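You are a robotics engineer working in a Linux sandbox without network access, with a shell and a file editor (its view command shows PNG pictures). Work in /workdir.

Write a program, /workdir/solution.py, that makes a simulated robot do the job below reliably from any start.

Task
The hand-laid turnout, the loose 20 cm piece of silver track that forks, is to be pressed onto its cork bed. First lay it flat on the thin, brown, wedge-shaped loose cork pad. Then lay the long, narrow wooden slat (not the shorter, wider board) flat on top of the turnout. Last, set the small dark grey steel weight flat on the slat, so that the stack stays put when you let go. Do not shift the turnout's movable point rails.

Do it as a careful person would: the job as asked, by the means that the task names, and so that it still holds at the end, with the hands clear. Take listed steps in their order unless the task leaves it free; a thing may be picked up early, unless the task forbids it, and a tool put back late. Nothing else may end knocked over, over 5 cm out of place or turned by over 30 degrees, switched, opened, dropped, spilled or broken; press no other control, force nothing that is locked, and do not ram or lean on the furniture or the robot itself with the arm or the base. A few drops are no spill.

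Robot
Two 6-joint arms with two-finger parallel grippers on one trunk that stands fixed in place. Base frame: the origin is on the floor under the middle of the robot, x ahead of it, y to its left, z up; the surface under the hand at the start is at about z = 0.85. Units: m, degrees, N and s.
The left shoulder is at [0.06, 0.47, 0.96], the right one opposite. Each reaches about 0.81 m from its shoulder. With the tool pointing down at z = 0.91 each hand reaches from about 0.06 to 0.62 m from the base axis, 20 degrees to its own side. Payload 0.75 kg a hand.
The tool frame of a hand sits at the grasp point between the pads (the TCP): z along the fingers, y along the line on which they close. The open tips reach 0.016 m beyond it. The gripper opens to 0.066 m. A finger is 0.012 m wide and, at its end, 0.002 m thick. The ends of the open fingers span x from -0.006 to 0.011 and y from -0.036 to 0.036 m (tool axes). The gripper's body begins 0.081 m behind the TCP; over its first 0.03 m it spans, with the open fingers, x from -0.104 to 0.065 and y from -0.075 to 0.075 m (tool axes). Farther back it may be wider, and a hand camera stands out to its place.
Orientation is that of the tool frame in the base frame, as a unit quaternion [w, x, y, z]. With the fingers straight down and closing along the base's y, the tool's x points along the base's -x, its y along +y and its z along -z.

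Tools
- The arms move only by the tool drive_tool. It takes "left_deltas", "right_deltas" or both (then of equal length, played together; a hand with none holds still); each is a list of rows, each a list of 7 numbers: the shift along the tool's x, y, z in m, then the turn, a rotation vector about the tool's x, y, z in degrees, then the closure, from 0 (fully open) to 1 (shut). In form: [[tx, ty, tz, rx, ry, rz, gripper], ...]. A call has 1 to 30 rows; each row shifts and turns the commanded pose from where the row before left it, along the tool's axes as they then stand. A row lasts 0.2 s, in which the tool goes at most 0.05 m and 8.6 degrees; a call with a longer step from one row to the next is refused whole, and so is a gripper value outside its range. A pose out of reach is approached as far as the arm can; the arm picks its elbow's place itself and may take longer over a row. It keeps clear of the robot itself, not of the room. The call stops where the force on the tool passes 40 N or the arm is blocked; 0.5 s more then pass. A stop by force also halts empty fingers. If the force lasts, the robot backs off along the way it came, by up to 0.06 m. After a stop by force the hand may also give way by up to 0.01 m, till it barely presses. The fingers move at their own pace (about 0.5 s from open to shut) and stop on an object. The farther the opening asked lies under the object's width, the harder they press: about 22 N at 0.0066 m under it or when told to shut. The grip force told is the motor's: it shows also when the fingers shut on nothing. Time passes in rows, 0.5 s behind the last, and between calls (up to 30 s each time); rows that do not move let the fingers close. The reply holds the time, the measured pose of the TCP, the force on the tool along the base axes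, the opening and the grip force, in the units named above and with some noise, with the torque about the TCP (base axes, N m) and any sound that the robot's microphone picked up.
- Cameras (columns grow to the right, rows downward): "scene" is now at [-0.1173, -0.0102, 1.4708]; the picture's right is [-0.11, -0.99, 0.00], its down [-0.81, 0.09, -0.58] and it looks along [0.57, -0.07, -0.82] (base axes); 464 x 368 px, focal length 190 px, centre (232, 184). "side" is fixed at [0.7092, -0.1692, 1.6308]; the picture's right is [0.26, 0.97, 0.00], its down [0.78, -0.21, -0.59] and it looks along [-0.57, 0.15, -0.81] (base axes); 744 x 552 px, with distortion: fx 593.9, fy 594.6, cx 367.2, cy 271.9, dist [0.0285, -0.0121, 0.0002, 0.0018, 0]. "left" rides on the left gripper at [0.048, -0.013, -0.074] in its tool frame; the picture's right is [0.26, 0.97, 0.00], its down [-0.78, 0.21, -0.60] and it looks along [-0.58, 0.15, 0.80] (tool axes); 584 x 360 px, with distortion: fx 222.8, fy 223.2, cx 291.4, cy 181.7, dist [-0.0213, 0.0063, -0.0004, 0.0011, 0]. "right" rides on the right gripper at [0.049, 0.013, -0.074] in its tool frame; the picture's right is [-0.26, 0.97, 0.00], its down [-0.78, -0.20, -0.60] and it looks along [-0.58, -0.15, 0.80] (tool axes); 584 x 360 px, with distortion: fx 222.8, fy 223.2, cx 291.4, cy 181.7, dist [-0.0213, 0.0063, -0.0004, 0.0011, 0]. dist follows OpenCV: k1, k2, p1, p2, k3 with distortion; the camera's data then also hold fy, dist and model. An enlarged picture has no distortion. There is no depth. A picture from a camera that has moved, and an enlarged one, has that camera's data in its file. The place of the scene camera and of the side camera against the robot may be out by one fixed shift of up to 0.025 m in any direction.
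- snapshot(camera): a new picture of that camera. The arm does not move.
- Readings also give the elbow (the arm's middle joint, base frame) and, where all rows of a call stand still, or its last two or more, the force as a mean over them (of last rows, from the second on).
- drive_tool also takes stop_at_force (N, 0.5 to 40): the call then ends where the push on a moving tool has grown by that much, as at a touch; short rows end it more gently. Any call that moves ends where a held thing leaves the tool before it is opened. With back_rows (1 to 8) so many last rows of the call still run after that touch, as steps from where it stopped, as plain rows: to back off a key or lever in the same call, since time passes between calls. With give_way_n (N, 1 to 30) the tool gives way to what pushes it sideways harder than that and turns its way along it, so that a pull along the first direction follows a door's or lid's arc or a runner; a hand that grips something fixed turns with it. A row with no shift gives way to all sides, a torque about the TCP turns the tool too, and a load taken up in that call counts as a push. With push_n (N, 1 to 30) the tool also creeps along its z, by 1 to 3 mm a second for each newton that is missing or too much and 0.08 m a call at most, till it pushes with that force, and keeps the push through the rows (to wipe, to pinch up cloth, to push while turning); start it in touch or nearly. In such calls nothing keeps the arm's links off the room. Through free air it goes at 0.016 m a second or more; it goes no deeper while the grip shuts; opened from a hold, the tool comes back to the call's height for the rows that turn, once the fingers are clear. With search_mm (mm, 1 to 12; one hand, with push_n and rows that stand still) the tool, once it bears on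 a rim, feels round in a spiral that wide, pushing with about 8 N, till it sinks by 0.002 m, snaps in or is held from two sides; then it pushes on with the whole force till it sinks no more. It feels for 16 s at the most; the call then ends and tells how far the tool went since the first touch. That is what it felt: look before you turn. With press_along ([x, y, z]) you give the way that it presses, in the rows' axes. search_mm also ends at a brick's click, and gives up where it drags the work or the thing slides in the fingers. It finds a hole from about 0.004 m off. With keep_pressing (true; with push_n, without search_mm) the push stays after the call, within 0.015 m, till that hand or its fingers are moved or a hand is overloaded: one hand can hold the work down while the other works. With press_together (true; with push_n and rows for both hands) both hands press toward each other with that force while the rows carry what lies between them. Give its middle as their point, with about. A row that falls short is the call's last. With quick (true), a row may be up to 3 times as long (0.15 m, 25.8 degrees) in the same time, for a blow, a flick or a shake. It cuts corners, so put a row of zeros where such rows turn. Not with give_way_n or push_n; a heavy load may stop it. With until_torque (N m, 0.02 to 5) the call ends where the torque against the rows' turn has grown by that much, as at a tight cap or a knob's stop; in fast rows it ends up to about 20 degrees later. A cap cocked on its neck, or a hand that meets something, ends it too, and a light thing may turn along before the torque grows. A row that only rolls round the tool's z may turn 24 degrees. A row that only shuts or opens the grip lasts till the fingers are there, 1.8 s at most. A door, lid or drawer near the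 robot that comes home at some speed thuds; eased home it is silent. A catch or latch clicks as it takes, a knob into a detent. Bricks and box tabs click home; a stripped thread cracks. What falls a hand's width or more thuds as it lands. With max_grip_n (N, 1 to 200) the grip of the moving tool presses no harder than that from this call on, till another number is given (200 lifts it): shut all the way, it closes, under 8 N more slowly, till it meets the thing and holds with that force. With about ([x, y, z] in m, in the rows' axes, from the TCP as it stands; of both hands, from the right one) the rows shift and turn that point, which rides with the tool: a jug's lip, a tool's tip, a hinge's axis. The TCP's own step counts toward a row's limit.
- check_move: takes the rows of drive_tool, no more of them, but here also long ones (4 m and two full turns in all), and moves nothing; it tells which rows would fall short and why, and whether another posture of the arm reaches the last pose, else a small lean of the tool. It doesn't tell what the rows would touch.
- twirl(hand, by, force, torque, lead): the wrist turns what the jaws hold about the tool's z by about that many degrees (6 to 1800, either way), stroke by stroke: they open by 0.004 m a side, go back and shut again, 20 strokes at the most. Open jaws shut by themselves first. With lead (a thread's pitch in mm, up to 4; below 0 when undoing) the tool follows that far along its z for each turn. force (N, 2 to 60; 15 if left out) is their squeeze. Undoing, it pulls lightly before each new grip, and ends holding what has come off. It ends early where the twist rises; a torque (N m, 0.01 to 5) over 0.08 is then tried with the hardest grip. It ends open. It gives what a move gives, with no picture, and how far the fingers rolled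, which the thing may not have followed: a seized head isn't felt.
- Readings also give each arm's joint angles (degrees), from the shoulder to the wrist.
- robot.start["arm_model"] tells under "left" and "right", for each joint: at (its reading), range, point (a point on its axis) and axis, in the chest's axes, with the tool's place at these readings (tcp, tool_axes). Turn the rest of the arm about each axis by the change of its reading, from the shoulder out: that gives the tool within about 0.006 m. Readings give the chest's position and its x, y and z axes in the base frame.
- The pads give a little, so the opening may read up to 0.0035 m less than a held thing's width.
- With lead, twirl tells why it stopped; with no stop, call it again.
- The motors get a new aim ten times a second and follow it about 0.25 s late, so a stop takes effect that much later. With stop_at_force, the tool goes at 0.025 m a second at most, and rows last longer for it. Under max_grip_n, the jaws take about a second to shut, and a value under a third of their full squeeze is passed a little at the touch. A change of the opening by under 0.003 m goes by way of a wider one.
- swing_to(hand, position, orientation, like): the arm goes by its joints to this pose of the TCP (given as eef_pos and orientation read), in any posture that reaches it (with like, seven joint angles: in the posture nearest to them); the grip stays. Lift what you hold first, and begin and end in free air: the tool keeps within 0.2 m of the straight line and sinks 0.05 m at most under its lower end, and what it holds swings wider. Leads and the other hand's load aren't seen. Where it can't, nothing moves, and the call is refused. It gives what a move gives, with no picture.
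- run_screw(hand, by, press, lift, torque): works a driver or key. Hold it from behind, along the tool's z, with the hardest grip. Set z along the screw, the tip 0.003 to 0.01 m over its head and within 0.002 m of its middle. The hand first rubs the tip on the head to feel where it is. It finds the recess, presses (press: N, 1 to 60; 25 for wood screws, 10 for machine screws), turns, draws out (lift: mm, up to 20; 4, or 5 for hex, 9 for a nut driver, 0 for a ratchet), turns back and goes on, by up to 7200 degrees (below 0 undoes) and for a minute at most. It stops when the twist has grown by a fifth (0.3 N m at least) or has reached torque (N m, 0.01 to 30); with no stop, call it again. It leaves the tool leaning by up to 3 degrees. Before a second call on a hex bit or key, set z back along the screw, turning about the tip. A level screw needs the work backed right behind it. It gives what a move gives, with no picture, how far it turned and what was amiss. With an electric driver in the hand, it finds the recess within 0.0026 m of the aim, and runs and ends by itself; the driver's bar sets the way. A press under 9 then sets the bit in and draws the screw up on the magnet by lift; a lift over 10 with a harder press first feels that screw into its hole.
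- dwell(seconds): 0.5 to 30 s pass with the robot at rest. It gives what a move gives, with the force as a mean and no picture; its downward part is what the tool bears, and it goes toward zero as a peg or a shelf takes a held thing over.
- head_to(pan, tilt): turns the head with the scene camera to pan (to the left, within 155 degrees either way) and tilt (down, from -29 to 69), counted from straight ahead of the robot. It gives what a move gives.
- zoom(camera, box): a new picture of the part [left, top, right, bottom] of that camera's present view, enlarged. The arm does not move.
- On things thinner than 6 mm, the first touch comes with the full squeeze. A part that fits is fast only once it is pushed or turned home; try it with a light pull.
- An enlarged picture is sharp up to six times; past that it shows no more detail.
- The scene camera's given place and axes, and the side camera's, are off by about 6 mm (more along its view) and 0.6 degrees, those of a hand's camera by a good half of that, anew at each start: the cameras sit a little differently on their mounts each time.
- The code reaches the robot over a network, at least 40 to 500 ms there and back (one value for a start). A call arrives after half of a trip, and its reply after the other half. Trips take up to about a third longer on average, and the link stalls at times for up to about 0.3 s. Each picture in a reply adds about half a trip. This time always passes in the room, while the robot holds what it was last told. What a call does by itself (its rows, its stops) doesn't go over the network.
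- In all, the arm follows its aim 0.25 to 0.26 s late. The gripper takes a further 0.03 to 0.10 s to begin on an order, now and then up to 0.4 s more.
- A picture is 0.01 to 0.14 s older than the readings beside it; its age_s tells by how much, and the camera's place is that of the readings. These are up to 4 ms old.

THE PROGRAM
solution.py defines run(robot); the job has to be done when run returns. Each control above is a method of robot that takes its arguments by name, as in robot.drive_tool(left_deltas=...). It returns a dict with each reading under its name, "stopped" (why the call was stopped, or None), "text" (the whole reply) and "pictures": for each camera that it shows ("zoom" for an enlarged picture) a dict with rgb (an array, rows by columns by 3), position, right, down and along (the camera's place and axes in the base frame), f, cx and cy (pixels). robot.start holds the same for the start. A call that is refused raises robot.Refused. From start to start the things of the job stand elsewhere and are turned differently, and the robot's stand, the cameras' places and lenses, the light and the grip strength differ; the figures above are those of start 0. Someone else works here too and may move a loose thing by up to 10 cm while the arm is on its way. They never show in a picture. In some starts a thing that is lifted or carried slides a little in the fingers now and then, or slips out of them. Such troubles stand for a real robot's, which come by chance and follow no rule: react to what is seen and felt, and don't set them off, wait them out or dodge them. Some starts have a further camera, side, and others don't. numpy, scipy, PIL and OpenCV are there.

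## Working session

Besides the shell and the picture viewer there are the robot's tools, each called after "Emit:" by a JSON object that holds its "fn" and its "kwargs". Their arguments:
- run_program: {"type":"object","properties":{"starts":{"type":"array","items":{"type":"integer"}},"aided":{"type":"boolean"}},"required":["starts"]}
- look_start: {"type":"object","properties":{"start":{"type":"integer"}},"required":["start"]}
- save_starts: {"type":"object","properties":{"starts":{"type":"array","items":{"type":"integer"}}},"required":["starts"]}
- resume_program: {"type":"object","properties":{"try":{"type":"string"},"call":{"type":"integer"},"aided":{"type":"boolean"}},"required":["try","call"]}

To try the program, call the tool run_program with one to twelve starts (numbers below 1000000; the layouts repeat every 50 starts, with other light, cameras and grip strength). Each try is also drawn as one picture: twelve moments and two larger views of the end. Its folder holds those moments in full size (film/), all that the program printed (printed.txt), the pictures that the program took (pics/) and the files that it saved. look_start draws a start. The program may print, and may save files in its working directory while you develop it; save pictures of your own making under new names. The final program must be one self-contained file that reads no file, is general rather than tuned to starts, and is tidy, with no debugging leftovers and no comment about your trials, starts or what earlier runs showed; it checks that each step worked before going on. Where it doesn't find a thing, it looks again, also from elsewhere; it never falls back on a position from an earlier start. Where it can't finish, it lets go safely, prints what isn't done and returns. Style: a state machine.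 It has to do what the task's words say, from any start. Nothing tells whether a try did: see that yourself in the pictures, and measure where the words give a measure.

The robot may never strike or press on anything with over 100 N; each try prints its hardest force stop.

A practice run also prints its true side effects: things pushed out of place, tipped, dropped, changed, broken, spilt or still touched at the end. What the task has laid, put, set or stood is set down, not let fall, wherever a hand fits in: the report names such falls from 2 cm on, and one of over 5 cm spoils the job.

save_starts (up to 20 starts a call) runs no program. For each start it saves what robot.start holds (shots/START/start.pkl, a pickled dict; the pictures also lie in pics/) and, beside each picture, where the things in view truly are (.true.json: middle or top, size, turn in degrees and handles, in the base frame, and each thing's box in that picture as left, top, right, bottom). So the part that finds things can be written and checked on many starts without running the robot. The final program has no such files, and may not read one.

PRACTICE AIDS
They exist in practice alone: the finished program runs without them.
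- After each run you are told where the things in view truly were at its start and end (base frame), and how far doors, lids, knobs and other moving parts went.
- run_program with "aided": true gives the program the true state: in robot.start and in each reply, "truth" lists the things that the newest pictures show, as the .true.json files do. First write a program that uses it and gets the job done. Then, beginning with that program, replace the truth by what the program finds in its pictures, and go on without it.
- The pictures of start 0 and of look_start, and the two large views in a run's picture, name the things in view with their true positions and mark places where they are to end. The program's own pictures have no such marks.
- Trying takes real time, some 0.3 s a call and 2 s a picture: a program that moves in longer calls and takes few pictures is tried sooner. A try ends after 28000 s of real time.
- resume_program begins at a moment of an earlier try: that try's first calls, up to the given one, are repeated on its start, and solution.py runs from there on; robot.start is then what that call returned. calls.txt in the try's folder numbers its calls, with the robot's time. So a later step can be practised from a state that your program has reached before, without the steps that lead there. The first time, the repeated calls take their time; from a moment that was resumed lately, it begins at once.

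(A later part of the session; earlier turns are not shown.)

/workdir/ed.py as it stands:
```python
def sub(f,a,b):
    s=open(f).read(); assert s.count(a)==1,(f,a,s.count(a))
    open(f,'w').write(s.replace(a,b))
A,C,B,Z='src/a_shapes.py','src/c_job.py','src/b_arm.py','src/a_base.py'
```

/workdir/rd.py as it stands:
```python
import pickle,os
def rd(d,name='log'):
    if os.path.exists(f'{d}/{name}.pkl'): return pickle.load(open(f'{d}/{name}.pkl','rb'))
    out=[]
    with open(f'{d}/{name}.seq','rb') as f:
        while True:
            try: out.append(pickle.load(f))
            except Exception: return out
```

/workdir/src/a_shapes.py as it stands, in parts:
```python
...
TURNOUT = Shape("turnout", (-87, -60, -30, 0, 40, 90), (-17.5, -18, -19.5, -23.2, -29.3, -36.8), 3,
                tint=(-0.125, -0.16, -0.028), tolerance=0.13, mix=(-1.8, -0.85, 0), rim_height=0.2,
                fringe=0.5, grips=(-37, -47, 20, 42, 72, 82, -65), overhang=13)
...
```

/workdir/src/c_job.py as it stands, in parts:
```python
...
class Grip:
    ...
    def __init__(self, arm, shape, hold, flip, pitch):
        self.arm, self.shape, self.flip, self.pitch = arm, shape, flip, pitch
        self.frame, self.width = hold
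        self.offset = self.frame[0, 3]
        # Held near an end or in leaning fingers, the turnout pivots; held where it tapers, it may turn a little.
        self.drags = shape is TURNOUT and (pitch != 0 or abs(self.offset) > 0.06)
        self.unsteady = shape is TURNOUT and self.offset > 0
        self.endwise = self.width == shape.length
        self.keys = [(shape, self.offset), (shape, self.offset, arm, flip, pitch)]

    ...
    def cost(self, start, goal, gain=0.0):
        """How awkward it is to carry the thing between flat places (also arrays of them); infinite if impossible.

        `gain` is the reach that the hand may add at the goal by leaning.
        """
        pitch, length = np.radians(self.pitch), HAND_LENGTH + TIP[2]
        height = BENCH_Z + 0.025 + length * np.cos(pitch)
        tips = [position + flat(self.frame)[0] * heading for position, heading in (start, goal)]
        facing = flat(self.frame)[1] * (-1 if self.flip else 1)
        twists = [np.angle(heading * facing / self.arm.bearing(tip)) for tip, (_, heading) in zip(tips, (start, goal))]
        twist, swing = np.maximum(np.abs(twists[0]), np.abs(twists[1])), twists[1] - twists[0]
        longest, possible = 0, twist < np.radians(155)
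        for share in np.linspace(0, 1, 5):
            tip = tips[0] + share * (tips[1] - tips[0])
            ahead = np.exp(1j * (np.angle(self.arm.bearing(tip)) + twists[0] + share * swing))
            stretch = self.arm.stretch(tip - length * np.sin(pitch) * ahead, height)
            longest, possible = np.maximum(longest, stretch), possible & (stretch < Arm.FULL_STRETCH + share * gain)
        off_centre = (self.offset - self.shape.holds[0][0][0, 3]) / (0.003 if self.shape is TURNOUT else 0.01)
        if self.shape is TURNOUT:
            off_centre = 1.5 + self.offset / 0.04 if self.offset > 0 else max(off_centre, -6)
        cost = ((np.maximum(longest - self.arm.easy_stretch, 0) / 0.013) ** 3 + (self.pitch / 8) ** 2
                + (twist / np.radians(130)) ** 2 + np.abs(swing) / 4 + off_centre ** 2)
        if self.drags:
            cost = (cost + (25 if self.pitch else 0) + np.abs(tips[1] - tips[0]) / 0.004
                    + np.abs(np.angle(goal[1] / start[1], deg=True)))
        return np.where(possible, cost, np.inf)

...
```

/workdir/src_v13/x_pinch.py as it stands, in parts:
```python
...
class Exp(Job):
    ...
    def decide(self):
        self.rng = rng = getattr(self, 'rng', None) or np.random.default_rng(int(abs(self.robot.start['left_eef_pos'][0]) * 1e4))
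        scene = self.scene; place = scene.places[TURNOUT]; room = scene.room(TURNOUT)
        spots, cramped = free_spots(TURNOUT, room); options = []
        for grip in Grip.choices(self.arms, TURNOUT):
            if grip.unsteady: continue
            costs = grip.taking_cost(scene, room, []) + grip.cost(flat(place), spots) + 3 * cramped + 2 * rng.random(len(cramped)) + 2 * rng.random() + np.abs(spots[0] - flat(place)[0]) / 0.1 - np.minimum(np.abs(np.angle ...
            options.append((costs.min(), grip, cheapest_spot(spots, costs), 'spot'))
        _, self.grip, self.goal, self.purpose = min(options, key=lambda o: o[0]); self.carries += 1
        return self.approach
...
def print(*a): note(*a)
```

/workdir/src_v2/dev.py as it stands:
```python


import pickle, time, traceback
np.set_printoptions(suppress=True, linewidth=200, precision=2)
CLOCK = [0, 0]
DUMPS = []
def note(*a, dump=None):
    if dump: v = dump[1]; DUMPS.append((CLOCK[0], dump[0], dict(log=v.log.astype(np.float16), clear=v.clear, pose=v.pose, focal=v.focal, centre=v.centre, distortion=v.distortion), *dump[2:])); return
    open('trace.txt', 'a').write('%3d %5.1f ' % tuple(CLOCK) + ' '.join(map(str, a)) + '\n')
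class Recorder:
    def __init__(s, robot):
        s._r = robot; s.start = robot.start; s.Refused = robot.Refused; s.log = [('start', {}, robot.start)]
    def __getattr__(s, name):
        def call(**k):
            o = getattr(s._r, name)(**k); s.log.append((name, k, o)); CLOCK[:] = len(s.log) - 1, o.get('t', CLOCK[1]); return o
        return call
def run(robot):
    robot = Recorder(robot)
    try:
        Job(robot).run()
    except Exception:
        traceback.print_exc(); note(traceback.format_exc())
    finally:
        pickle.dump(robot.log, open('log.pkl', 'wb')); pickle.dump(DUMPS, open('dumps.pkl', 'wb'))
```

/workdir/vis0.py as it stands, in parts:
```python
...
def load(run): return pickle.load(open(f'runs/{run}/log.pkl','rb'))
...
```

```bash
cd /workdir && diff <(cat src_v13/c_job.py) src/c_job.py | head -150; grep -n "grips" src_v13/a_shapes.py
```

```text
84,85c84,85
<     def load_on(self, shape, place):
<         """The things later in the stack that lie on a thing at this place."""
---
>     def load_on(self, shape, place, margin=0.0):
>         """The things later in the stack that lie on a thing at this place, or within a margin of it."""
87c87
<                 and overlap(upper.footprint(self.places[upper]), shape.footprint(place))]
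---
>                 and overlap(upper.footprint(self.places[upper]), shape.footprint(place, margin))]
147c147
<         if TURNOUT not in ignored:
---
>         if PAD not in ignored and TURNOUT not in ignored:
180c180
<         self.unsteady = self.drags or shape is TURNOUT and self.offset > 0
---
>         self.unsteady = shape is TURNOUT and self.offset > 0
191c191
<         height = 0.0043 * abs(np.sin(np.radians(self.pitch))) + (0.004 if self.shape is WEIGHT else 0)
---
>         height = 0.0043 * abs(np.sin(np.radians(self.pitch))) + self.shape.grip_height
202c202
<         tips = [position + self.offset * heading for position, heading in (start, goal)]
---
>         tips = [position + flat(self.frame)[0] * heading for position, heading in (start, goal)]
223c223
<         if self.unsteady:
---
>         if self.drags:
225c225
<         return self.cost(start, flat(seat), gain=0.03)
---
>         return self.cost(start, flat(seat), gain=0.03) + 90 * self.unsteady
266,269c266,267
< def free_spots(shape, room):
<     """The flat places where a thing can be put down on the bench, and what it costs that some are cramped."""
<     xs, ys, yaws = np.meshgrid(np.arange(0.18, 0.5, 0.012), np.arange(-0.25, 0.25, 0.012), np.arange(0, 360, 15))
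<     positions, headings = (xs + 1j * ys).ravel(), np.exp(1j * np.radians(yaws.ravel()))
---
> def cramp(shape, room, positions, headings):
>     """What it costs that flat places are cramped for a thing; infinite where it does not fit."""
275,276c273,282
<     usable = space > 0.008
<     return (positions[usable], headings[usable]), (np.maximum(0.025 - space[usable], 0) / 0.01) ** 2
---
>     return np.where(space > 0.008, (np.maximum(0.025 - space, 0) / 0.01) ** 2, np.inf)
> 
> 
> def free_spots(shape, room):
>     """The flat places where a thing can be put down on the bench, and their costs."""
>     xs, ys, yaws = np.meshgrid(np.arange(0.18, 0.5, 0.012), np.arange(-0.25, 0.25, 0.012), np.arange(0, 360, 15))
>     positions, headings = (xs + 1j * ys).ravel(), np.exp(1j * np.radians(yaws.ravel()))
>     costs = cramp(shape, room, positions, headings)
>     usable = np.isfinite(costs)
>     return (positions[usable], headings[usable]), costs[usable]
329a336,356
> def plan_raking(scene, arms, shape, failed):
>     """Options for a thing that lies far out: a leaning hand sets its fingertips down behind it and draws it in."""
>     place, room = scene.places[shape], scene.room(shape)
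>     position, heading = flat(place)
>     if any(abs(arm.bearing(position)) < Arm.EASY_STRETCH for arm in arms):
>         return []
>     edges = [(hold[0, 3] + out * width / 2, out) for hold, width in shape.holds for out in (1j, -1j)]
>     edges += [(out * shape.length / 2, out) for out in (1, -1)]
>     options = []
>     for arm, (edge, out), pitch, stroke in product(arms, edges, (24, 32, 40), (0.014, 0.026, 0.04)):
>         tip, goal = edge + (0.012 + shape.height) * out, place @ pose((-stroke * out.real, -stroke * out.imag, 0))
>         bearing = arm.bearing(position + tip * heading) / heading
>         gain = stroke * np.cos(np.angle(bearing / out))
>         if gain > 0.01:
>             behind = level_pose(tip.real, tip.imag, -shape.grip_height, np.angle(bearing, deg=True))
>             grip = Grip(arm, shape, (behind, 0), 0, pitch)
>             cost = grip.cost(flat(place), flat(goal)) + cramp(shape, room, *flat(goal))[0] - gain / 0.001
>             options.append((cost + grip.taking_cost(scene, room, failed), grip, goal, "slide"))
>     return [option for option in options if np.isfinite(option[0])]
> 
> 
369a397
>     AWKWARD = 45                            # the cost of a carry with the arm nearly straight
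386a415
>         self.pad_raked = False              # a second stroke would take the pad out of its place
457a487,488
>         if not aside:
>             options = self.draw_nearer(shape, options) or options
480c511
<         """Presses the fingertips on the slat and draws it clear of the stack."""
---
>         """Draws the thing over the bench, with the fingertips pressed on its top or set down behind it."""
482c513
<         hand = grip.hand(self.scene.places[SLAT])
---
>         hand = grip.hand(self.scene.places[grip.shape])
485c516,517
<         arm.move(raised(hand, depth), raised(grip.hand(self.goal), depth), step=0.003, free=False)
---
>         self.pad_raked |= grip.shape is PAD
>         arm.move(raised(hand, depth), raised(grip.hand(self.goal), depth - 0.003), step=0.003, free=False)
579a612,621
>     def draw_nearer(self, shape, options):
>         """Options to rake in what is hard to reach. The pad, or a weight in the way, is moved only if it must be."""
>         scene, cost = self.scene, min([option[0] for option in options], default=np.inf)
>         if shape is TURNOUT:
>             return plan_raking(scene, self.arms, PAD, self.failed) if np.isinf(cost) and not self.pad_raked else []
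>         rakes = plan_raking(scene, self.arms, shape, self.failed) if cost > self.AWKWARD else []
>         if np.isinf(cost) and not rakes and scene.load_on(shape, scene.places[shape], margin=0.04):
>             return plan_transfer(scene, self.arms, WEIGHT, True, self.failed)
>         return rakes
> 
601c643,645
<         place, score, share = shape.fit(view, known)
---
>         if shape.share_in_view(view, known) < 0.15:
>             return
>         place, score, _ = shape.fit(view, known)
604,606c648
<         note('   confirm', shape.name, shape.offset(known, place) * (1e3, 1e3, 1), 'score %.2f share %.2f' % (score, share))
<         if share < 0.1:
<             return
---
>         note('   confirm', shape.name, shape.offset(known, place) * (1e3, 1e3, 1), 'score %.2f' % score)
17:                 fringe=0, grips=(0,), overhang=0):
28:        self.holds = [(inverse(frame) @ hold, width) for hold, width in (midway(station, 5) for station in grips)]
180:                fringe=0.5, grips=(-37, -47, 20, 42, 72, 82, -65), overhang=13)
182:             grips=(0, -15, 15, -30, 30, -50, 50))
```

```bash
cd /workdir && grep -h "PLAN turnout" runs/*/printed.txt | awk '{for(i=1;i<=NF;i++) if($i=="offset") o=$(i+1); for(i=1;i<=NF;i++) if($i=="pitch") p=$(i+1)" "$(i+2); print o,p}' | sort | uniq -c | sort -k1 -n -r | head -30; grep -l "PLAN turnout.*offset 0.0[78]" runs/*/printed.txt
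```

```text
(no output)
```

```bash
cd /workdir && ls runs | tail -8; ls runs/045_start*/ | head -20; cat src/dev.py; cat sm.py; cat t73.py
```

```text
044_start30
044_start7
045_start1
045_start10
045_start21
045_start30
045_start44
045_start46
runs/045_start1/:
calls.txt
dumps.seq
film
film.png
log.seq
pics
printed.txt
solution.py
trace.txt

runs/045_start10/:
calls.txt
dumps.seq
film
film.png
log.seq
pics
printed.txt
solution.py


import pickle, time, traceback
np.set_printoptions(suppress=True, linewidth=200, precision=2)
CLOCK = [0, 0]
def note(*a, dump=None):
    if dump:
        v = dump[1]
        if dump[0] != 'known':
            with open('dumps.seq', 'ab') as f: pickle.dump((CLOCK[0], dump[0], dict(log=v.log.astype(np.float16), clear=v.clear, pose=v.pose, focal=v.focal, centre=v.centre, distortion=v.distortion), *dump[2:]), f)
        return
    open('trace.txt', 'a').write('%3d %5.1f ' % tuple(CLOCK) + ' '.join(map(str, a)) + '\n')
class Recorder:
    def __init__(s, robot):
        s._r = robot; s.start = robot.start; s.Refused = robot.Refused; s.keep('start', {}, robot.start)
    def keep(s, *item):
        with open('log.seq', 'ab') as f: pickle.dump(item, f)
    def __getattr__(s, name):
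        def call(**k):
            o = getattr(s._r, name)(**k); s.keep(name, k, o); CLOCK[:] = CLOCK[0] + 1, o.get('t', CLOCK[1]); return o
        return call
def run(robot):
    try:
        Job(Recorder(robot)).run()
    except Exception:
        traceback.print_exc(); note(traceback.format_exc())
# one-line summary per try of a run
import sys,glob,pickle,re,numpy as np
N={'hand-laid turnout':'T','cork turnout pad':'P','wooden slat':'S','steel gluing weight':'W'}
for d in sorted(glob.glob(f'runs/{sys.argv[1]}_start*'),key=lambda d:int(d.split('start')[1])):
    try: L=__import__('rd').rd(d)
    except Exception as e: print(d,'no log'); continue
    cur={}; first={}; bl=[]
    for n,k,o in L:
        for t in o.get('truth') or []:
            cur[t['name']]=t; first.setdefault(t['name'],t)
            if t['name']=='point blades': bl.append(t['now'])
    tr=open(d+'/trace.txt').read(); out=d[5:]+' calls %d carries %d'%(len(L),tr.count('PLAN'))
    if cur:
        g={v:cur[k] for k,v in N.items()}
        def fr(k):
            yaw=g[k]['yaw']+{'T':86.85,'P':3.8}.get(k,0); h=np.exp(1j*np.radians(yaw)); return complex(*g[k]['centre'][:2])-h*{'T':(0.08-7.24j)/1e3,'P':3.81j/1e3}.get(k,0),h
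        for a,b in ('PT','TS','SW'):
            (p,h),(q,h2)=fr(a),fr(b); e=(q-p)/h*1e3; ang=np.angle(h2/h,deg=True); ang=ang if b=='T' else (ang+90)%180-90
            out+=' %s(%.0f %.1f %.0f z%.0f)'%(b,e.real,e.imag,ang,g[b]['centre'][2]*1e3)
        out+=' padmove %.0f blades %s/%s'%(1e3*np.linalg.norm(np.subtract(g['P']['centre'],first['cork turnout pad']['centre'])),bl[-1] if bl else None,max(map(abs,bl)) if bl else None)
    print(out,'|','; '.join(m[0]+' '+m[1][:60] for m in re.findall(r'(\d+)\s+[\d.]+ TROUBLE (.*)',tr)),'| regfail',tr.count('failed True'),'EXC' if 'Traceback' in tr else '')
# one line per carry: plan, what else moved, trouble
import sys,re,glob,numpy as np
from rd import rd
NM={'hand-laid turnout':'T','cork turnout pad':'P','wooden slat':'S','steel gluing weight':'W'}
def one(d,show_all=False):
    tr=[l.split() for l in open(d+'/trace.txt')]
    st=[];cur={}
    for n,k,o in rd(d):
        for t in o.get('truth') or []:
            if t['name'] in NM: cur[NM[t['name']]]=np.array([*(1e3*np.array(t['centre'])),t.get('yaw',0),t.get('tilt',0)])
            if t['name']=='point blades' and t.get('now') is not None: cur['b']=t['now']
        st.append(dict(cur))
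    P=[i for i,w in enumerate(tr) if len(w)>2 and w[2]=='PLAN']+[len(tr)]
    print('==',d[5:]); odd=False
    for a,b in zip(P,P[1:]):
        w=tr[a]; c0=int(w[0]); c1=int(tr[b][0]) if b<len(tr) else len(st)-1; me=w[3][0].upper()
        s='%d %s %s %s p%s %s c%s'%(c0,me,w[4][0],w[6],w[10],w[11],w[w.index('cost')+1])
        flag=False
        for x in tr[a:b]:
            if 'footing' in x: s+=' lv'+''.join(re.findall(r'\[(.*?)\]',' '.join(x))[-1].replace('.','').split())
            if 'INJECT' in x: s+=' >>'+' '.join(x[3:])
            if 'TROUBLE' in x: s+=' !'+' '.join(x[3:]).replace('the held thing left the tool; the commanded pose is now the measured one','slip')[-42:]; flag=True
            if 'slid' in x: s+=' '+' '.join(x[2:])
        for k in 'PTSW':
            dv=st[c1][k]-st[c0][k]; m=np.hypot(*dv[:2]); r=(dv[3]+90)%180-90
            if (k!=me or w[11]=='slide') and (m>1.6 or abs(r)>1.5): s+=' %s moved %.0f/%.0f'%(k,m,r); flag=True
        tl=[abs((x[me][4]+45)%90-45) for x in st[c0:c1+1]]
        if max(tl)>6: s+=' tilt%d'%max(tl)
        bl=[x.get('b',0) for x in st[c0:c1+1]]
        if max(bl)-min(bl)>0.05: s+=' BLADES %.1f..%.1f..%.1f @%d'%(bl[0],max(bl),bl[-1],c0+next(i for i,v in enumerate(bl) if abs(v-bl[0])>0.05)); flag=True
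        if flag or odd or show_all or '>>' in s: print('  ',s)
        odd='>>' in s or (flag and '!' in s) or w[11]=='slide'
for d in sorted(glob.glob('runs/'+sys.argv[1]+'*')): one(d,len(sys.argv)>2)
```

```bash
cd /workdir && grep -h "PLAN turnout" runs/*/trace.txt | awk '{for(i=1;i<=NF;i++) if($i=="offset") o=$(i+1); for(i=1;i<=NF;i++) if($i=="pitch") p=$(i+1)" "$(i+2); print o,p}' | sort | uniq -c | sort -k1 -n -r | head -30; grep "PLAN turnout.*offset 0.0[2-8]" runs/0[1-4]*/trace.txt | cut -c1-150
```

```text
    215 -0.037 0 seat
     94 -0.037 0 spot
     28 -0.037055362081895395 0 seat
     24 0.02 0 spot
     20 0.042 0 spot
     19 0.072 0 spot
     13 -0.047 0 spot
     13 -0.037055351439555136 0 seat
     10 0.02 0 seat
      7 0.01 0 seat
      5 0.042 0 seat
      4 0.082 0 spot
      4 -0.065 0 spot
      3 -0.037055351439555136 16 seat
      2 0.01 16 seat
      2 0.01 0 spot
      2 -0.037 16 spot
      2 -0.037 -16 spot
      1 0.025 24 spot
      1 0.01 8 seat
      1 -0.037055351439555136 8 seat
      1 -0.037055351439555136 -8 seat
      1 -0.037 24 spot
runs/020_start53/trace.txt: 37  57.0 PLAN turnout right offset 0.02 flip 0 pitch 0 spot [ 0.34 -0.25  0.85] 60 cost 53.2
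runs/020_start53/trace.txt:291 475.8 PLAN turnout right offset 0.02 flip 0 pitch 0 spot [ 0.46 -0.14  0.85] 60 cost 83.3
runs/020_start53/trace.txt:318 519.4 PLAN turnout right offset 0.042 flip 0 pitch 0 spot [ 0.42 -0.2   0.85] 60 cost 14.8
runs/020_start58/trace.txt:104 163.4 PLAN turnout right offset 0.02 flip 180 pitch 0 spot [ 0.47 -0.19  0.85] -105 cost 53.4
runs/020_start58/trace.txt:165 254.8 PLAN turnout right offset 0.02 flip 180 pitch 0 spot [ 0.31 -0.25  0.85] -90 cost 53.4
runs/020_start61/trace.txt: 35  52.7 PLAN turnout right offset 0.02 flip 0 pitch 0 spot [ 0.31 -0.21  0.85] 0 cost 53.4
runs/020_start61/trace.txt: 61  91.0 PLAN turnout right offset 0.042 flip 0 pitch 0 spot [ 0.32 -0.21  0.85] 0 cost 14.8
runs/020_start61/trace.txt:126 192.6 PLAN turnout right offset 0.02 flip 180 pitch 0 spot [ 0.41 -0.2   0.85] -15 cost 55.9
runs/020_start71/trace.txt: 93 231.8 PLAN turnout right offset 0.02 flip 180 pitch 0 spot [ 0.36 -0.21  0.85] -165 cost 53.2
runs/022_start53/trace.txt: 46  81.7 PLAN turnout right offset 0.02 flip 0 pitch 0 spot [ 0.34 -0.25  0.85] 60 cost 83.2 
runs/022_start53/trace.txt: 64 110.5 PLAN turnout right offset 0.042 flip 0 pitch 0 spot [ 0.34 -0.25  0.85] 60 cost 14.6 
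runs/022_start53/trace.txt:374 609.2 PLAN turnout right offset 0.042 flip 0 pitch 0 spot [ 0.37 -0.09  0.85] 75 cost 56.0 
runs/022_start53/trace.txt:600 965.5 PLAN turnout right offset 0.02 flip 0 pitch 0 spot [ 0.37 -0.08  0.85] 75 cost 86.2 
runs/022_start53/trace.txt:629 1011.9 PLAN turnout right offset 0.042 flip 0 pitch 0 spot [ 0.37 -0.09  0.85] 75 cost 17.9 
runs/022_start55/trace.txt:236 441.1 PLAN turnout right offset 0.02 flip 0 pitch 0 spot [ 0.49 -0.25  0.85] 30 cost 53.9 
runs/022_start55/trace.txt:258 478.1 PLAN turnout right offset 0.042 flip 0 pitch 0 spot [ 0.49 -0.25  0.85] 30 cost 56.3 
runs/022_start55/trace.txt:431 781.9 PLAN turnout right offset 0.02 flip 180 pitch 0 spot [ 0.49 -0.2   0.85] -45 cost 86.7 
runs/022_start59/trace.txt: 68 120.5 PLAN turnout right offset 0.02 flip 0 pitch 0 spot [ 0.37 -0.17  0.85] 90 cost 83.4 
runs/022_start59/trace.txt: 86 154.4 PLAN turnout right offset 0.042 flip 0 pitch 0 spot [ 0.37 -0.17  0.85] 90 cost 17.8 
runs/022_start59/trace.txt:613 1074.0 PLAN turnout right offset 0.042 flip 0 pitch 0 spot [ 0.38 -0.11  0.85] 90 cost 56.1 
runs/022_start59/trace.txt:639 1116.8 PLAN turnout right offset 0.042 flip 180 pitch 0 spot [ 0.38 -0.11  0.85] 90 cost 58.8 
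runs/022_start59/trace.txt:665 1158.7 PLAN turnout right offset 0.042 flip 0 pitch 0 spot [ 0.38 -0.11  0.85] 90 cost 19.5 
runs/022_start64/trace.txt: 53  93.7 PLAN turnout right offset 0.02 flip 0 pitch 0 spot [ 0.25 -0.24  0.85] 90 cost 83.3 
runs/022_start64/trace.txt: 72 121.8 PLAN turnout right offset 0.042 flip 0 pitch 0 spot [ 0.24 -0.24  0.85] 90 cost 14.7 
runs/022_start64/trace.txt:141 222.4 PLAN turnout right offset 0.042 flip 0 pitch 0 spot [ 0.26 -0.24  0.85] 90 cost 85.9 
runs/022_start64/trace.txt:160 251.7 PLAN turnout right offset 0.042 flip 180 pitch 0 spot [ 0.29 -0.01  0.85] 105 cost 22.6 
runs/022_start64/trace.txt:216 337.7 PLAN turnout right offset 0.02 flip 180 pitch 0 spot [ 0.4  -0.25  0.85] 75 cost 85.9 
runs/022_start64/trace.txt:235 368.3 PLAN turnout right offset 0.02 flip 0 pitch 0 spot [ 0.24 -0.24  0.85] 90 cost 16.7 
runs/024_start59/trace.txt:137 237.4 PLAN turnout right offset 0.02 flip 0 pitch 0 spot [ 0.32 -0.03  0.85] 105 cost 53.4 
runs/024_start59/trace.txt:159 274.9 PLAN turnout right offset 0.042 flip 0 pitch 0 spot [ 0.31 -0.03  0.85] 105 cost 56.0 
runs/024_start59/trace.txt:185 316.0 PLAN turnout right offset 0.02 flip 180 pitch 0 spot [ 0.34 -0.03  0.85] 105 cost 85.9 
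runs/024_start59/trace.txt:204 350.5 PLAN turnout right offset 0.042 flip 180 pitch 0 spot [ 0.31 -0.03  0.85] 105 cost 19.3 
runs/024_start64/trace.txt:139 223.0 PLAN turnout right offset 0.02 flip 0 pitch 0 spot [ 0.43 -0.09  0.85] 105 cost 53.6 
runs/024_start64/trace.txt:167 264.9 PLAN turnout right offset 0.042 flip 0 pitch 0 spot [ 0.46 -0.19  0.85] 60 cost 56.2 
runs/024_start64/trace.txt:195 305.8 PLAN turnout right offset 0.02 flip 180 pitch 0 spot [ 0.43 -0.09  0.85] 105 cost 85.9 
runs/024_start64/trace.txt:352 537.0 PLAN turnout right offset 0.042 flip 180 pitch 0 spot [ 0.3  -0.01  0.85] 120 cost 17.3 
runs/024_start66/trace.txt:147 283.1 PLAN turnout right offset 0.02 flip 0 pitch 0 spot [ 0.34 -0.03  0.85] 90 cost 53.9 
runs/024_start78/trace.txt:188 305.2 PLAN turnout right offset 0.042 flip 180 pitch 0 spot [ 0.4  -0.23  0.85] 165 cost 56.1 
runs/024_start78/trace.txt:208 335.3 PLAN turnout right offset 0.02 flip 180 pitch 0 spot [ 0.37 -0.21  0.85] 165 cost 83.5 
runs/024_start78/trace.txt:230 368.0 PLAN turnout right offset 0.042 flip 0 pitch 0 spot [ 0.36 -0.2   0.85] 165 cost 17.0 
runs/024_start79/trace.txt:107 170.9 PLAN turnout right offset 0.02 flip 0 pitch 0 spot [ 0.32 -0.24  0.85] -30 cost 53.9 
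runs/024_start79/trace.txt:130 204.4 PLAN turnout right offset 0.02 flip 180 pitch 0 spot [0.31 0.   0.85] -15 cost 85.7 
runs/024_start79/trace.txt:149 238.5 PLAN turnout right offset 0.042 flip 0 pitch 0 spot [ 0.34 -0.24  0.85] -30 cost 15.2 
runs/025_start59/trace.txt:100 186.5 PLAN turnout right offset 0.072 flip 0 pitch 0 spot [ 0.4  -0.18  0.85] 90 cost 40.7 
runs/025_start64/trace.txt: 39  82.0 PLAN turnout right offset 0.072 flip 0 pitch 0 spot [ 0.29 -0.18  0.85] 75 cost 38.0 
runs/025_start64/trace.txt:100 173.1 PLAN turnout right offset 0.072 flip 0 pitch 0 spot [ 0.29 -0.24  0.85] 105 cost 39.0 
runs/025_start66/trace.txt: 68 142.2 PLAN turnout right offset 0.072 flip 0 pitch 0 spot [ 0.38 -0.09  0.85] 45 cost 45.9 
runs/025_start66/trace.txt:114 223.5 PLAN turnout right offset 0.082 flip 0 pitch 0 spot [ 0.43 -0.2   0.85] 60 cost 41.8 
runs/026_start55/trace.txt:121 215.3 PLAN turnout right offset 0.072 flip 0 pitch 0 spot [ 0.38 -0.13  0.85] 0 cost 41.8 
runs/026_start61/trace.txt: 98 162.2 PLAN turnout right offset 0.072 flip 0 pitch 0 spot [ 0.3  -0.06  0.85] 0 cost 36.7 
runs/026_start61/trace.txt:156 253.5 PLAN turnout right offset 0.082 flip 0 pitch 0 spot [ 0.3  -0.06  0.85] 0 cost 40.3 
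runs/026_start68/trace.txt: 38  72.9 PLAN turnout right offset 0.082 flip 0 pitch 0 spot [ 0.4  -0.18  0.85] 30 cost 41.4 
runs/026_start68/trace.txt: 99 163.0 PLAN turnout right offset 0.072 flip 0 pitch 0 spot [ 0.41 -0.18  0.85] 30 cost 39.7 
runs/026_start68/trace.txt:155 244.4 PLAN turnout right offset 0.072 flip 0 pitch 0 spot [ 0.41 -0.18  0.85] 30 cost 42.0 
runs/026_start69/trace.txt:104 201.0 PLAN turnout right offset 0.072 flip 180 pitch 0 spot [ 0.35 -0.23  0.85] -75 cost 28.8 
runs/026_start69/trace.txt:128 247.4 PLAN turnout right offset 0.072 flip 0 pitch 0 spot [ 0.35 -0.23  0.85] -75 cost 27.6 
runs/026_start76/trace.txt:148 274.8 PLAN turnout right offset 0.072 flip 0 pitch 0 spot [ 0.43 -0.13  0.85] -15 cost 40.7 
runs/026_start78/trace.txt: 61 115.6 PLAN turnout right offset 0.082 flip 180 pitch 0 spot [ 0.41 -0.21  0.85] 165 cost 38.2 
runs/026_start78/trace.txt:128 217.2 PLAN turnout right offset 0.072 flip 180 pitch 0 spot [ 0.38 -0.2   0.85] 165 cost 33.8 
runs/026_start79/trace.txt:108 185.1 PLAN turnout right offset 0.072 flip 0 pitch 0 spot [ 0.3  -0.08  0.85] -15 cost 39.3 
runs/026_start79/trace.txt:129 218.9 PLAN turnout right offset 0.072 flip 180 pitch 0 spot [ 0.3  -0.08  0.85] 0 cost 41.1 
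runs/026_start79/trace.txt:158 270.4 PLAN turnout right offset 0.072 flip 0 pitch 0 spot [ 0.3  -0.08  0.85] 0 cost 39.8 
runs/027_start53/trace.txt:207 311.4 PLAN turnout right offset 0.072 flip 0 pitch 0 spot [ 0.36 -0.11  0.85] 60 cost 51.3 
runs/027_start59/trace.txt:200 328.1 PLAN turnout right offset 0.072 flip 0 pitch 0 spot [ 0.37 -0.17  0.85] 75 cost 45.1 
runs/027_start72/trace.txt:323 481.7 PLAN turnout right offset 0.072 flip 180 pitch 0 spot [0.3  0.03 0.85] -135 cost 51.0 
runs/027_start73/trace.txt:221 401.7 PLAN turnout right offset 0.072 flip 180 pitch 0 spot [ 0.36 -0.05  0.85] -165 cost 58.0 
runs/027_start73/trace.txt:459 807.5 PLAN turnout right offset 0.02 flip 180 pitch 0 spot [ 0.38 -0.11  0.85] -150 cost 12.4 
runs/045_start1/trace.txt:  8   4.6 PLAN turnout right offset 0.02 flip 0 pitch 0 seat [ 0.45 -0.09  0.85] 160 cost 11.4 
runs/045_start1/trace.txt: 70 113.3 PLAN turnout right offset 0.02 flip 180 pitch 0 seat [ 0.45 -0.09  0.85] 160 cost 6.2 
runs/045_start1/trace.txt: 90 143.0 PLAN turnout right offset 0.02 flip 180 pitch 0 seat [ 0.45 -0.09  0.85] 160 cost 9.2 
runs/045_start10/trace.txt: 72  99.8 PLAN turnout right offset 0.02 flip 0 pitch 0 seat [ 0.45 -0.04  0.85] -13 cost 72.3 
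runs/045_start21/trace.txt: 41  58.2 PLAN turnout right offset 0.02 flip 180 pitch 0 seat [ 0.31 -0.04  0.85] -144 cost 5.1 
runs/045_start21/trace.txt: 66  90.5 PLAN turnout right offset 0.02 flip 180 pitch 0 seat [ 0.31 -0.04  0.85] -144 cost 7.5 
runs/045_start21/trace.txt: 89 124.4 PLAN turnout right offset 0.02 flip 0 pitch 0 seat [ 0.31 -0.04  0.85] -144 cost 9.6 
runs/045_start30/trace.txt: 41  71.9 PLAN turnout right offset 0.02 flip 180 pitch 0 seat [ 0.47 -0.11  0.85] 99 cost 13.0 
runs/045_start30/trace.txt: 63 112.2 PLAN turnout right offset 0.02 flip 0 pitch 0 seat [ 0.47 -0.11  0.85] 99 cost 11.8 
runs/045_start30/trace.txt: 86 154.5 PLAN turnout right offset 0.02 flip 180 pitch 0 seat [ 0.47 -0.11  0.85] 99 cost 15.6 
runs/045_start44/trace.txt:  8   4.3 PLAN turnout right offset 0.042 flip 180 pitch 0 seat [ 0.46 -0.14  0.85] -123 cost 7.9 
runs/045_start44/trace.txt: 69 104.8 PLAN turnout right offset 0.042 flip 180 pitch 0 seat [ 0.46 -0.14  0.85] -123 cost 9.5 
runs/045_start44/trace.txt: 96 140.2 PLAN turnout right offset 0.042 flip 180 pitch 0 seat [ 0.46 -0.14  0.85] -123 cost 12.5 
runs/045_start46/trace.txt: 77 127.9 PLAN turnout right offset 0.042 flip 180 pitch 0 seat [ 0.48 -0.1   0.85] 155 cost 9.4 
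runs/045_start46/trace.txt:101 168.1 PLAN turnout right offset 0.042 flip 180 pitch 0 seat [ 0.48 -0.1   0.85] 155 cost 11.7 
```

```bash
cd /workdir && (for r in 025 026 027; do python3 t73.py $r all 2>&1; done) | grep -E "T . 0\.0[2-8]" | cut -c1-170
```

```text
(no output)
```

```bash
cd /workdir && python3 t73.py 026 all 2>&1 | tail -5; ls runs/026_start68 runs/027_start73; for d in 026_start68 026_start61 026_start78 026_start79 027_start72 027_start73 027_start53 027_start59; do echo == $d; grep -E "PLAN|TROUBLE|INJECT" runs/$d/trace.txt | grep -A2 "offset 0.0[78]" | cut -c1-140; done
```

```text
                 ~~^^^
  File "/workdir/rd.py", line 5, in rd
    with open(f'{d}/{name}.seq','rb') as f:
         ~~~~^^^^^^^^^^^^^^^^^^^^^^^^
FileNotFoundError: [Errno 2] No such file or directory: 'runs/026_start55/log.seq'
runs/026_start68:
calls.txt
film.png
printed.txt
solution.py
trace.txt

runs/027_start73:
calls.txt
film.png
printed.txt
solution.py
trace.txt
== 026_start68
 38  72.9 PLAN turnout right offset 0.082 flip 0 pitch 0 spot [ 0.4  -0.18  0.85] 30 cost 41.4 
 73 123.3 PLAN turnout right offset -0.037 flip 0 pitch 0 seat [ 0.43 -0.23  0.85] 37 cost 0.1 
 94 158.3 TROUBLE right arm: stopped in row 8 (right hand): the held thing left the tool; the commanded pose is now the measured one
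 99 163.0 PLAN turnout right offset 0.072 flip 0 pitch 0 spot [ 0.41 -0.18  0.85] 30 cost 39.7 
125 202.2 PLAN turnout right offset -0.037 flip 0 pitch 0 seat [ 0.43 -0.23  0.85] 37 cost 1.6 
150 239.6 INJECT T3 10 -24 -7
155 244.4 PLAN turnout right offset 0.072 flip 0 pitch 0 spot [ 0.41 -0.18  0.85] 30 cost 42.0 
193 298.7 PLAN turnout right offset -0.037 flip 0 pitch 0 seat [ 0.43 -0.23  0.85] 37 cost 1.5 
228 346.3 PLAN slat left offset 0.0 flip 180 pitch 0 spot [ 0.29 -0.02  0.85] 90 cost 8.4 
== 026_start61
 98 162.2 PLAN turnout right offset 0.072 flip 0 pitch 0 spot [ 0.3  -0.06  0.85] 0 cost 36.7 
131 212.3 PLAN turnout right offset -0.037 flip 0 pitch 0 seat [ 0.28 -0.12  0.85] 6 cost 0.3 
151 248.8 TROUBLE right arm: stopped in row 6 (right hand): the held thing left the tool; the commanded pose is now the measured one
156 253.5 PLAN turnout right offset 0.082 flip 0 pitch 0 spot [ 0.3  -0.06  0.85] 0 cost 40.3 
184 296.5 PLAN turnout right offset -0.037 flip 180 pitch 0 seat [ 0.28 -0.12  0.85] 6 cost 1.0 
220 355.0 PLAN slat left offset 0.0 flip 180 pitch 0 spot [0.3  0.   0.85] 180 cost 8.7 
== 026_start78
 61 115.6 PLAN turnout right offset 0.082 flip 180 pitch 0 spot [ 0.41 -0.21  0.85] 165 cost 38.2 
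 94 165.1 PLAN turnout right offset -0.037 flip 0 pitch 0 seat [ 0.41 -0.16  0.85] 161 cost 1.1 
123 210.9 INJECT T1 15 6 7
128 217.2 PLAN turnout right offset 0.072 flip 180 pitch 0 spot [ 0.38 -0.2   0.85] 165 cost 33.8 
163 268.9 PLAN turnout right offset -0.037 flip 0 pitch 0 seat [ 0.41 -0.16  0.85] 161 cost 1.1 
193 314.0 PLAN slat left offset 0.0 flip 180 pitch 16 spot [ 0.35 -0.03  0.85] 180 cost 13.2 
== 026_start79
108 185.1 PLAN turnout right offset 0.072 flip 0 pitch 0 spot [ 0.3  -0.08  0.85] -15 cost 39.3 
124 213.2 TROUBLE right arm: stopped in row 4 (right hand): the held thing left the tool; the commanded pose is now the measured one
129 218.9 PLAN turnout right offset 0.072 flip 180 pitch 0 spot [ 0.3  -0.08  0.85] 0 cost 41.1 
153 264.3 TROUBLE right arm: stopped in row 1 (right hand): the held thing left the tool; the commanded pose is now the measured one
158 270.4 PLAN turnout right offset 0.072 flip 0 pitch 0 spot [ 0.3  -0.08  0.85] 0 cost 39.8 
187 313.7 PLAN turnout right offset -0.037 flip 0 pitch 0 seat [ 0.24 -0.14  0.85] -9 cost 0.4 
217 356.0 PLAN slat left offset 0.0 flip 180 pitch 8 spot [ 0.35 -0.02  0.85] 165 cost 11.3 
== 027_start72
323 481.7 PLAN turnout right offset 0.072 flip 180 pitch 0 spot [0.3  0.03 0.85] -135 cost 51.0 
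351 522.9 PLAN turnout left offset -0.037 flip 0 pitch 0 seat [ 0.28 -0.06  0.85] -129 cost 0.6 
383 570.9 PLAN slat right offset 0.0 flip 0 pitch 0 seat [ 0.27 -0.06  0.86] 51 cost 0.0 
== 027_start73
221 401.7 PLAN turnout right offset 0.072 flip 180 pitch 0 spot [ 0.36 -0.05  0.85] -165 cost 58.0 
250 451.8 PLAN turnout right offset -0.037 flip 180 pitch 0 seat [ 0.43 -0.16  0.85] -152 cost 3.3 
281 503.6 PLAN slat right offset 0.0 flip 0 pitch 0 seat [ 0.43 -0.16  0.86] 28 cost 0.0 
== 027_start53
207 311.4 PLAN turnout right offset 0.072 flip 0 pitch 0 spot [ 0.36 -0.11  0.85] 60 cost 51.3 
247 365.1 PLAN turnout right offset -0.037 flip 0 pitch 0 seat [ 0.3  -0.11  0.85] 79 cost 0.1 
280 409.6 PLAN slat right offset 0.0 flip 0 pitch 0 seat [ 0.3  -0.11  0.86] 79 cost 0.1 
== 027_start59
200 328.1 PLAN turnout right offset 0.072 flip 0 pitch 0 spot [ 0.37 -0.17  0.85] 75 cost 45.1 
229 375.5 PLAN turnout right offset -0.037 flip 0 pitch 0 seat [ 0.45 -0.18  0.85] 80 cost 0.2 
262 428.7 PLAN slat right offset 0.0 flip 0 pitch 0 seat [ 0.45 -0.17  0.86] 79 cost 0.1 
```

```bash
cd /workdir && python3 - <<'E'
from ed import *
sub(A,"grips=(-37, -47, 20, 42, 72, 82, -65)","grips=(-37, -47, -65, 72, 82)")
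sub(C,"""        # Held near an end or in leaning fingers, the turnout pivots; held where it tapers, it may turn a little.
        self.drags = shape is TURNOUT and (pitch != 0 or abs(self.offset) > 0.06)
        self.unsteady = shape is TURNOUT and self.offset > 0
""","""        # Held near an end or in leaning fingers, the turnout pivots and trails its other end.
        self.drags = shape is TURNOUT and (pitch != 0 or abs(self.offset) > 0.06)
""")
sub(C,"gain=0.03) + 90 * self.unsteady","gain=0.03)")
sub(C,"""        off_centre = (self.offset - self.shape.holds[0][0][0, 3]) / (0.003 if self.shape is TURNOUT else 0.01)
        if self.shape is TURNOUT:
            off_centre = 1.5 + self.offset / 0.04 if self.offset > 0 else max(off_centre, -6)
""","""        off_centre = (self.offset - self.shape.holds[0][0][0, 3]) / 0.01
        if self.shape is TURNOUT:
            off_centre = np.clip(off_centre / 0.3, -6, 3.4)
""")
E
sed -i 's/            if grip.unsteady: continue/            if grip.drags: continue/' src/x_pinch.py
python3 t84.py "[47,71,85,86,91,134,145,147,208,211,260,269,296]"; nproc
```

```text
47 ok t(415 46 -3) c(473 -64 -109) s(511 154 153) w(540 265 -54) ['cr/slide/p24/0', 'tl/spot/p0/-37', 'tr/seat/p0/-37', 'sl/spot/p0/0', 'sr/seat/p8/0', 'wl/spot/p0/0', 'wr/seat/p8/0']
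71 no hand can bring the turnout to its place t(415 46 -3) c(485 -28 -178) s(489 245 -173) w(459 111 -82) ['cr/slide/p24/0']
85 ok t(403 -50 -4) c(492 -170 -55) s(563 -7 -78) w(478 70 -51) ['tr/seat/p0/-37', 'sr/slide/p40/15', 'sl/spot/p24/-50', 'sr/seat/p0/0', 'wl/spot/p8/0', 'wr/seat/p0/0']
86 no hand can bring the turnout to its place t(415 46 -3) c(526 -84 -174) s(511 210 130) w(347 113 110) ['cr/slide/p24/0']
91 no hand can bring the weight to its place t(403 -50 -4) c(353 -142 -41) s(483 128 75) w(564 -2 -23) ['tr/seat/p0/-37', 'sl/spot/p0/0', 'sr/seat/p8/0', 'wl/slide/p40/0']
134 ok t(415 46 -3) c(480 -47 164) s(415 336 -35) w(535 332 76) ['cr/slide/p24/0', 'tl/spot/p0/-37', 'tr/seat/p0/-37', 'sl/spot/p0/0', 'sr/seat/p8/0', 'wl/spot/p0/0', 'wr/seat/p8/0']
145 no hand can bring the weight to its place t(403 -50 -4) c(352 -208 -96) s(434 130 -81) w(573 -19 -53) ['tr/seat/p0/-37', 'sl/spot/p0/0', 'sr/seat/p8/0']
147 ok t(404 -9 -4) c(516 -110 -132) s(499 230 102) w(376 158 129) ['cr/slide/p32/-74', 'tr/seat/p0/-37', 'sl/spot/p0/0', 'sr/seat/p8/0', 'wl/spot/p0/0', 'wr/seat/p0/0']
208 ok t(403 -50 -4) c(489 -172 150) s(546 121 51) w(347 29 -170) ['tr/seat/p0/-37', 'sl/slide/p24/0', 'sl/spot/p24/50', 'sr/seat/p0/0', 'wr/seat/p16/0']
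211 ok t(403 -50 -4) c(452 -254 -171) s(524 98 48) w(492 162 -3) ['tr/seat/p0/-37', 'sl/slide/p24/0', 'sl/spot/p8/0', 'sr/seat/p0/0', 'wl/spot/p0/0', 'wr/seat/p0/0']
260 ok t(415 46 -3) c(509 -104 -153) s(399 198 3) w(380 111 149) ['cr/slide/p24/0', 'tl/spot/p0/-37', 'tr/seat/p0/-37', 'sl/spot/p0/0', 'sr/seat/p8/0', 'wl/spot/p0/0', 'wr/seat/p8/0']
269 no hand can bring the turnout to its place t(415 46 -3) c(529 -78 -115) s(509 166 -167) w(434 223 31) ['cr/slide/p24/0']
296 ok t(415 46 -3) c(526 -97 -75) s(401 235 -23) w(490 255 155) ['cr/slide/p24/0', 'tl/spot/p0/-37', 'tr/seat/p0/-37', 'sl/spot/p0/0', 'sr/seat/p8/0', 'wl/spot/p0/0', 'wr/seat/p8/0']
Counter({'raked': 12, 'ok': 8, 'no hand can bring the turnout to its place': 3, 'no hand can bring the weight to its place': 2})
2
```

```bash
cd /workdir && ls shots | wc -l; ls shots/0; python3 - <<'E'
import json,glob,numpy as np
rows=[]
for s in range(50):
    T={}
    for f in glob.glob(f'shots/{s}/**/*.true.json',recursive=True):
        d=json.load(open(f))
        for t in (d if isinstance(d,list) else d.get('things',d.get('truth',[]))):
            T[t['name']]=t
    try:
        r=[s]+[v for n in ('hand-laid turnout','cork turnout pad','wooden slat','steel gluing weight') for v in (round(T[n]['centre'][0]*1e3),round(T[n]['centre'][1]*1e3),round(T[n]['yaw']))]
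        rows.append(r)
    except Exception as e: print(s,'?',e)
for r in sorted(rows,key=lambda r:-r[4]): print(r)
E
grep -n "STRETCH\|def leaning" -A1 src/b_arm.py | head -60
```

```text
50
pics
start.pkl
[46, 409, -10, -90, 488, -95, 151, 589, 53, 86, 447, 111, 25]
[17, 359, -60, -90, 466, -208, -73, 401, 143, -116, 391, -13, -5]
[44, 359, -60, -90, 465, -156, -127, 427, 79, 85, 283, 69, -74]
[30, 409, 40, -90, 464, -109, 96, 532, 135, 22, 408, 226, -71]
[31, 359, 40, -90, 460, -151, -39, 364, 158, -176, 348, 228, -99]
[41, 359, -60, -90, 456, -203, -56, 474, 88, 6, 421, 160, 108]
[10, 359, 40, -90, 455, -35, -16, 435, 172, 4, 360, 259, 65]
[1, 359, -10, -90, 454, -94, 156, 422, 186, -27, 441, 77, 9]
[24, 409, -10, -90, 454, -171, -161, 562, 112, 108, 468, 203, 68]
[39, 409, -60, -90, 452, -280, -57, 479, 61, -2, 343, 39, 87]
[25, 359, -60, -90, 444, -234, 135, 375, 107, 1, 347, -1, -73]
[9, 359, -60, -90, 437, -160, 76, 427, 237, -102, 300, 151, 91]
[34, 359, -10, -90, 437, -171, -148, 408, 171, 87, 342, 202, 166]
[20, 359, -10, -90, 436, -187, -50, 499, 39, 96, 420, 88, -108]
[18, 359, -60, -90, 433, -214, 35, 445, 177, 91, 343, 97, 141]
[35, 359, -10, -90, 432, -163, 133, 407, 208, 113, 318, 131, 115]
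[23, 359, -10, -90, 429, -158, -157, 519, 98, -98, 370, 111, 91]
[26, 409, -60, -90, 414, -167, -21, 497, 58, -71, 362, 106, 58]
[28, 359, -10, -90, 413, -151, 157, 510, 86, -81, 294, 45, 25]
[45, 309, -10, -90, 412, -144, 137, 479, 109, -74, 275, 175, -139]
[8, 359, 40, -90, 406, -148, -92, 414, 251, 0, 336, 131, 21]
[33, 359, -10, -90, 405, -220, -25, 498, 169, -73, 255, 61, -75]
[19, 309, -60, -90, 404, -184, -81, 411, 137, 180, 419, 41, 174]
[43, 309, 40, -90, 404, -135, 46, 298, 206, 112, 207, 227, -117]
[0, 309, -60, -90, 403, -261, -115, 411, 111, -118, 227, 66, -136]
[42, 309, -60, -90, 401, -193, -110, 450, 117, 79, 378, 71, -85]
[13, 359, -10, -90, 371, -110, 36, 504, 130, 124, 369, 118, 108]
[37, 359, 40, -90, 371, -82, 8, 418, 232, -145, 486, 110, 81]
[5, 359, -60, -90, 366, -191, -11, 395, 201, 123, 288, 60, 4]
[16, 409, 40, -90, 366, -172, 40, 462, 261, -163, 486, 162, -79]
[36, 359, -10, -90, 360, -113, -48, 375, 155, -85, 304, 81, 74]
[6, 359, -10, -90, 359, -203, 94, 447, 192, -7, 327, 84, -121]
[14, 309, -10, -90, 346, -197, 81, 399, 184, 26, 240, 153, 171]
[32, 359, -10, -90, 345, -182, 106, 391, 189, 179, 414, 102, -12]
[48, 359, -10, -90, 344, -184, -80, 399, 198, 17, 398, 62, 106]
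[4, 409, 40, -90, 336, -61, 45, 458, 274, 98, 438, 107, 42]
[40, 359, 40, -90, 330, -148, 68, 432, 272, 69, 364, 107, -43]
[47, 409, -60, -90, 326, -173, 105, 583, 44, 101, 449, 47, 175]
[27, 409, -60, -90, 323, -267, 81, 462, 90, 140, 313, 125, 97]
[38, 359, -60, -90, 318, -218, 41, 466, 112, -4, 354, 2, 6]
[7, 359, -10, -90, 315, -157, -140, 398, 222, 5, 493, 50, -14]
[21, 359, 40, -90, 314, -45, -148, 489, 163, -149, 282, 136, -75]
[2, 359, -60, -90, 307, -247, -102, 454, 108, -75, 369, 104, 73]
[3, 309, 40, -90, 302, -117, 75, 477, 77, 104, 215, 106, 127]
[11, 309, -10, -90, 295, -114, 2, 417, 205, 168, 265, 197, -25]
[15, 359, -60, -90, 288, -166, -90, 432, 59, 65, 303, 76, 153]
[49, 309, -10, -90, 276, -209, 41, 308, 224, -41, 347, 84, 36]
[22, 309, 40, -90, 270, -63, -134, 352, 280, 81, 386, 107, -16]
[12, 309, -60, -90, 248, -216, 82, 398, 151, -171, 357, 83, -30]
[29, 309, -60, -90, 241, -129, -14, 442, 59, 57, 333, 57, -40]
62:    EASY_STRETCH, SAFE_STRETCH, FULL_STRETCH = 0.555, 0.586, 0.599
63-
--
71:        self.asked_opening, self.easy_stretch = FULL_OPENING, self.EASY_STRETCH
72-        self.sightings = []
--
164:    def leaning(self, hand):
165-        """The hand's pose, leant about the fingertips toward the shoulder if it is out of reach otherwise."""
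--
171:            if self.stretch(wrist @ (1, 1j, 0), wrist[2] + 0.015) < self.SAFE_STRETCH:
172-                break
```

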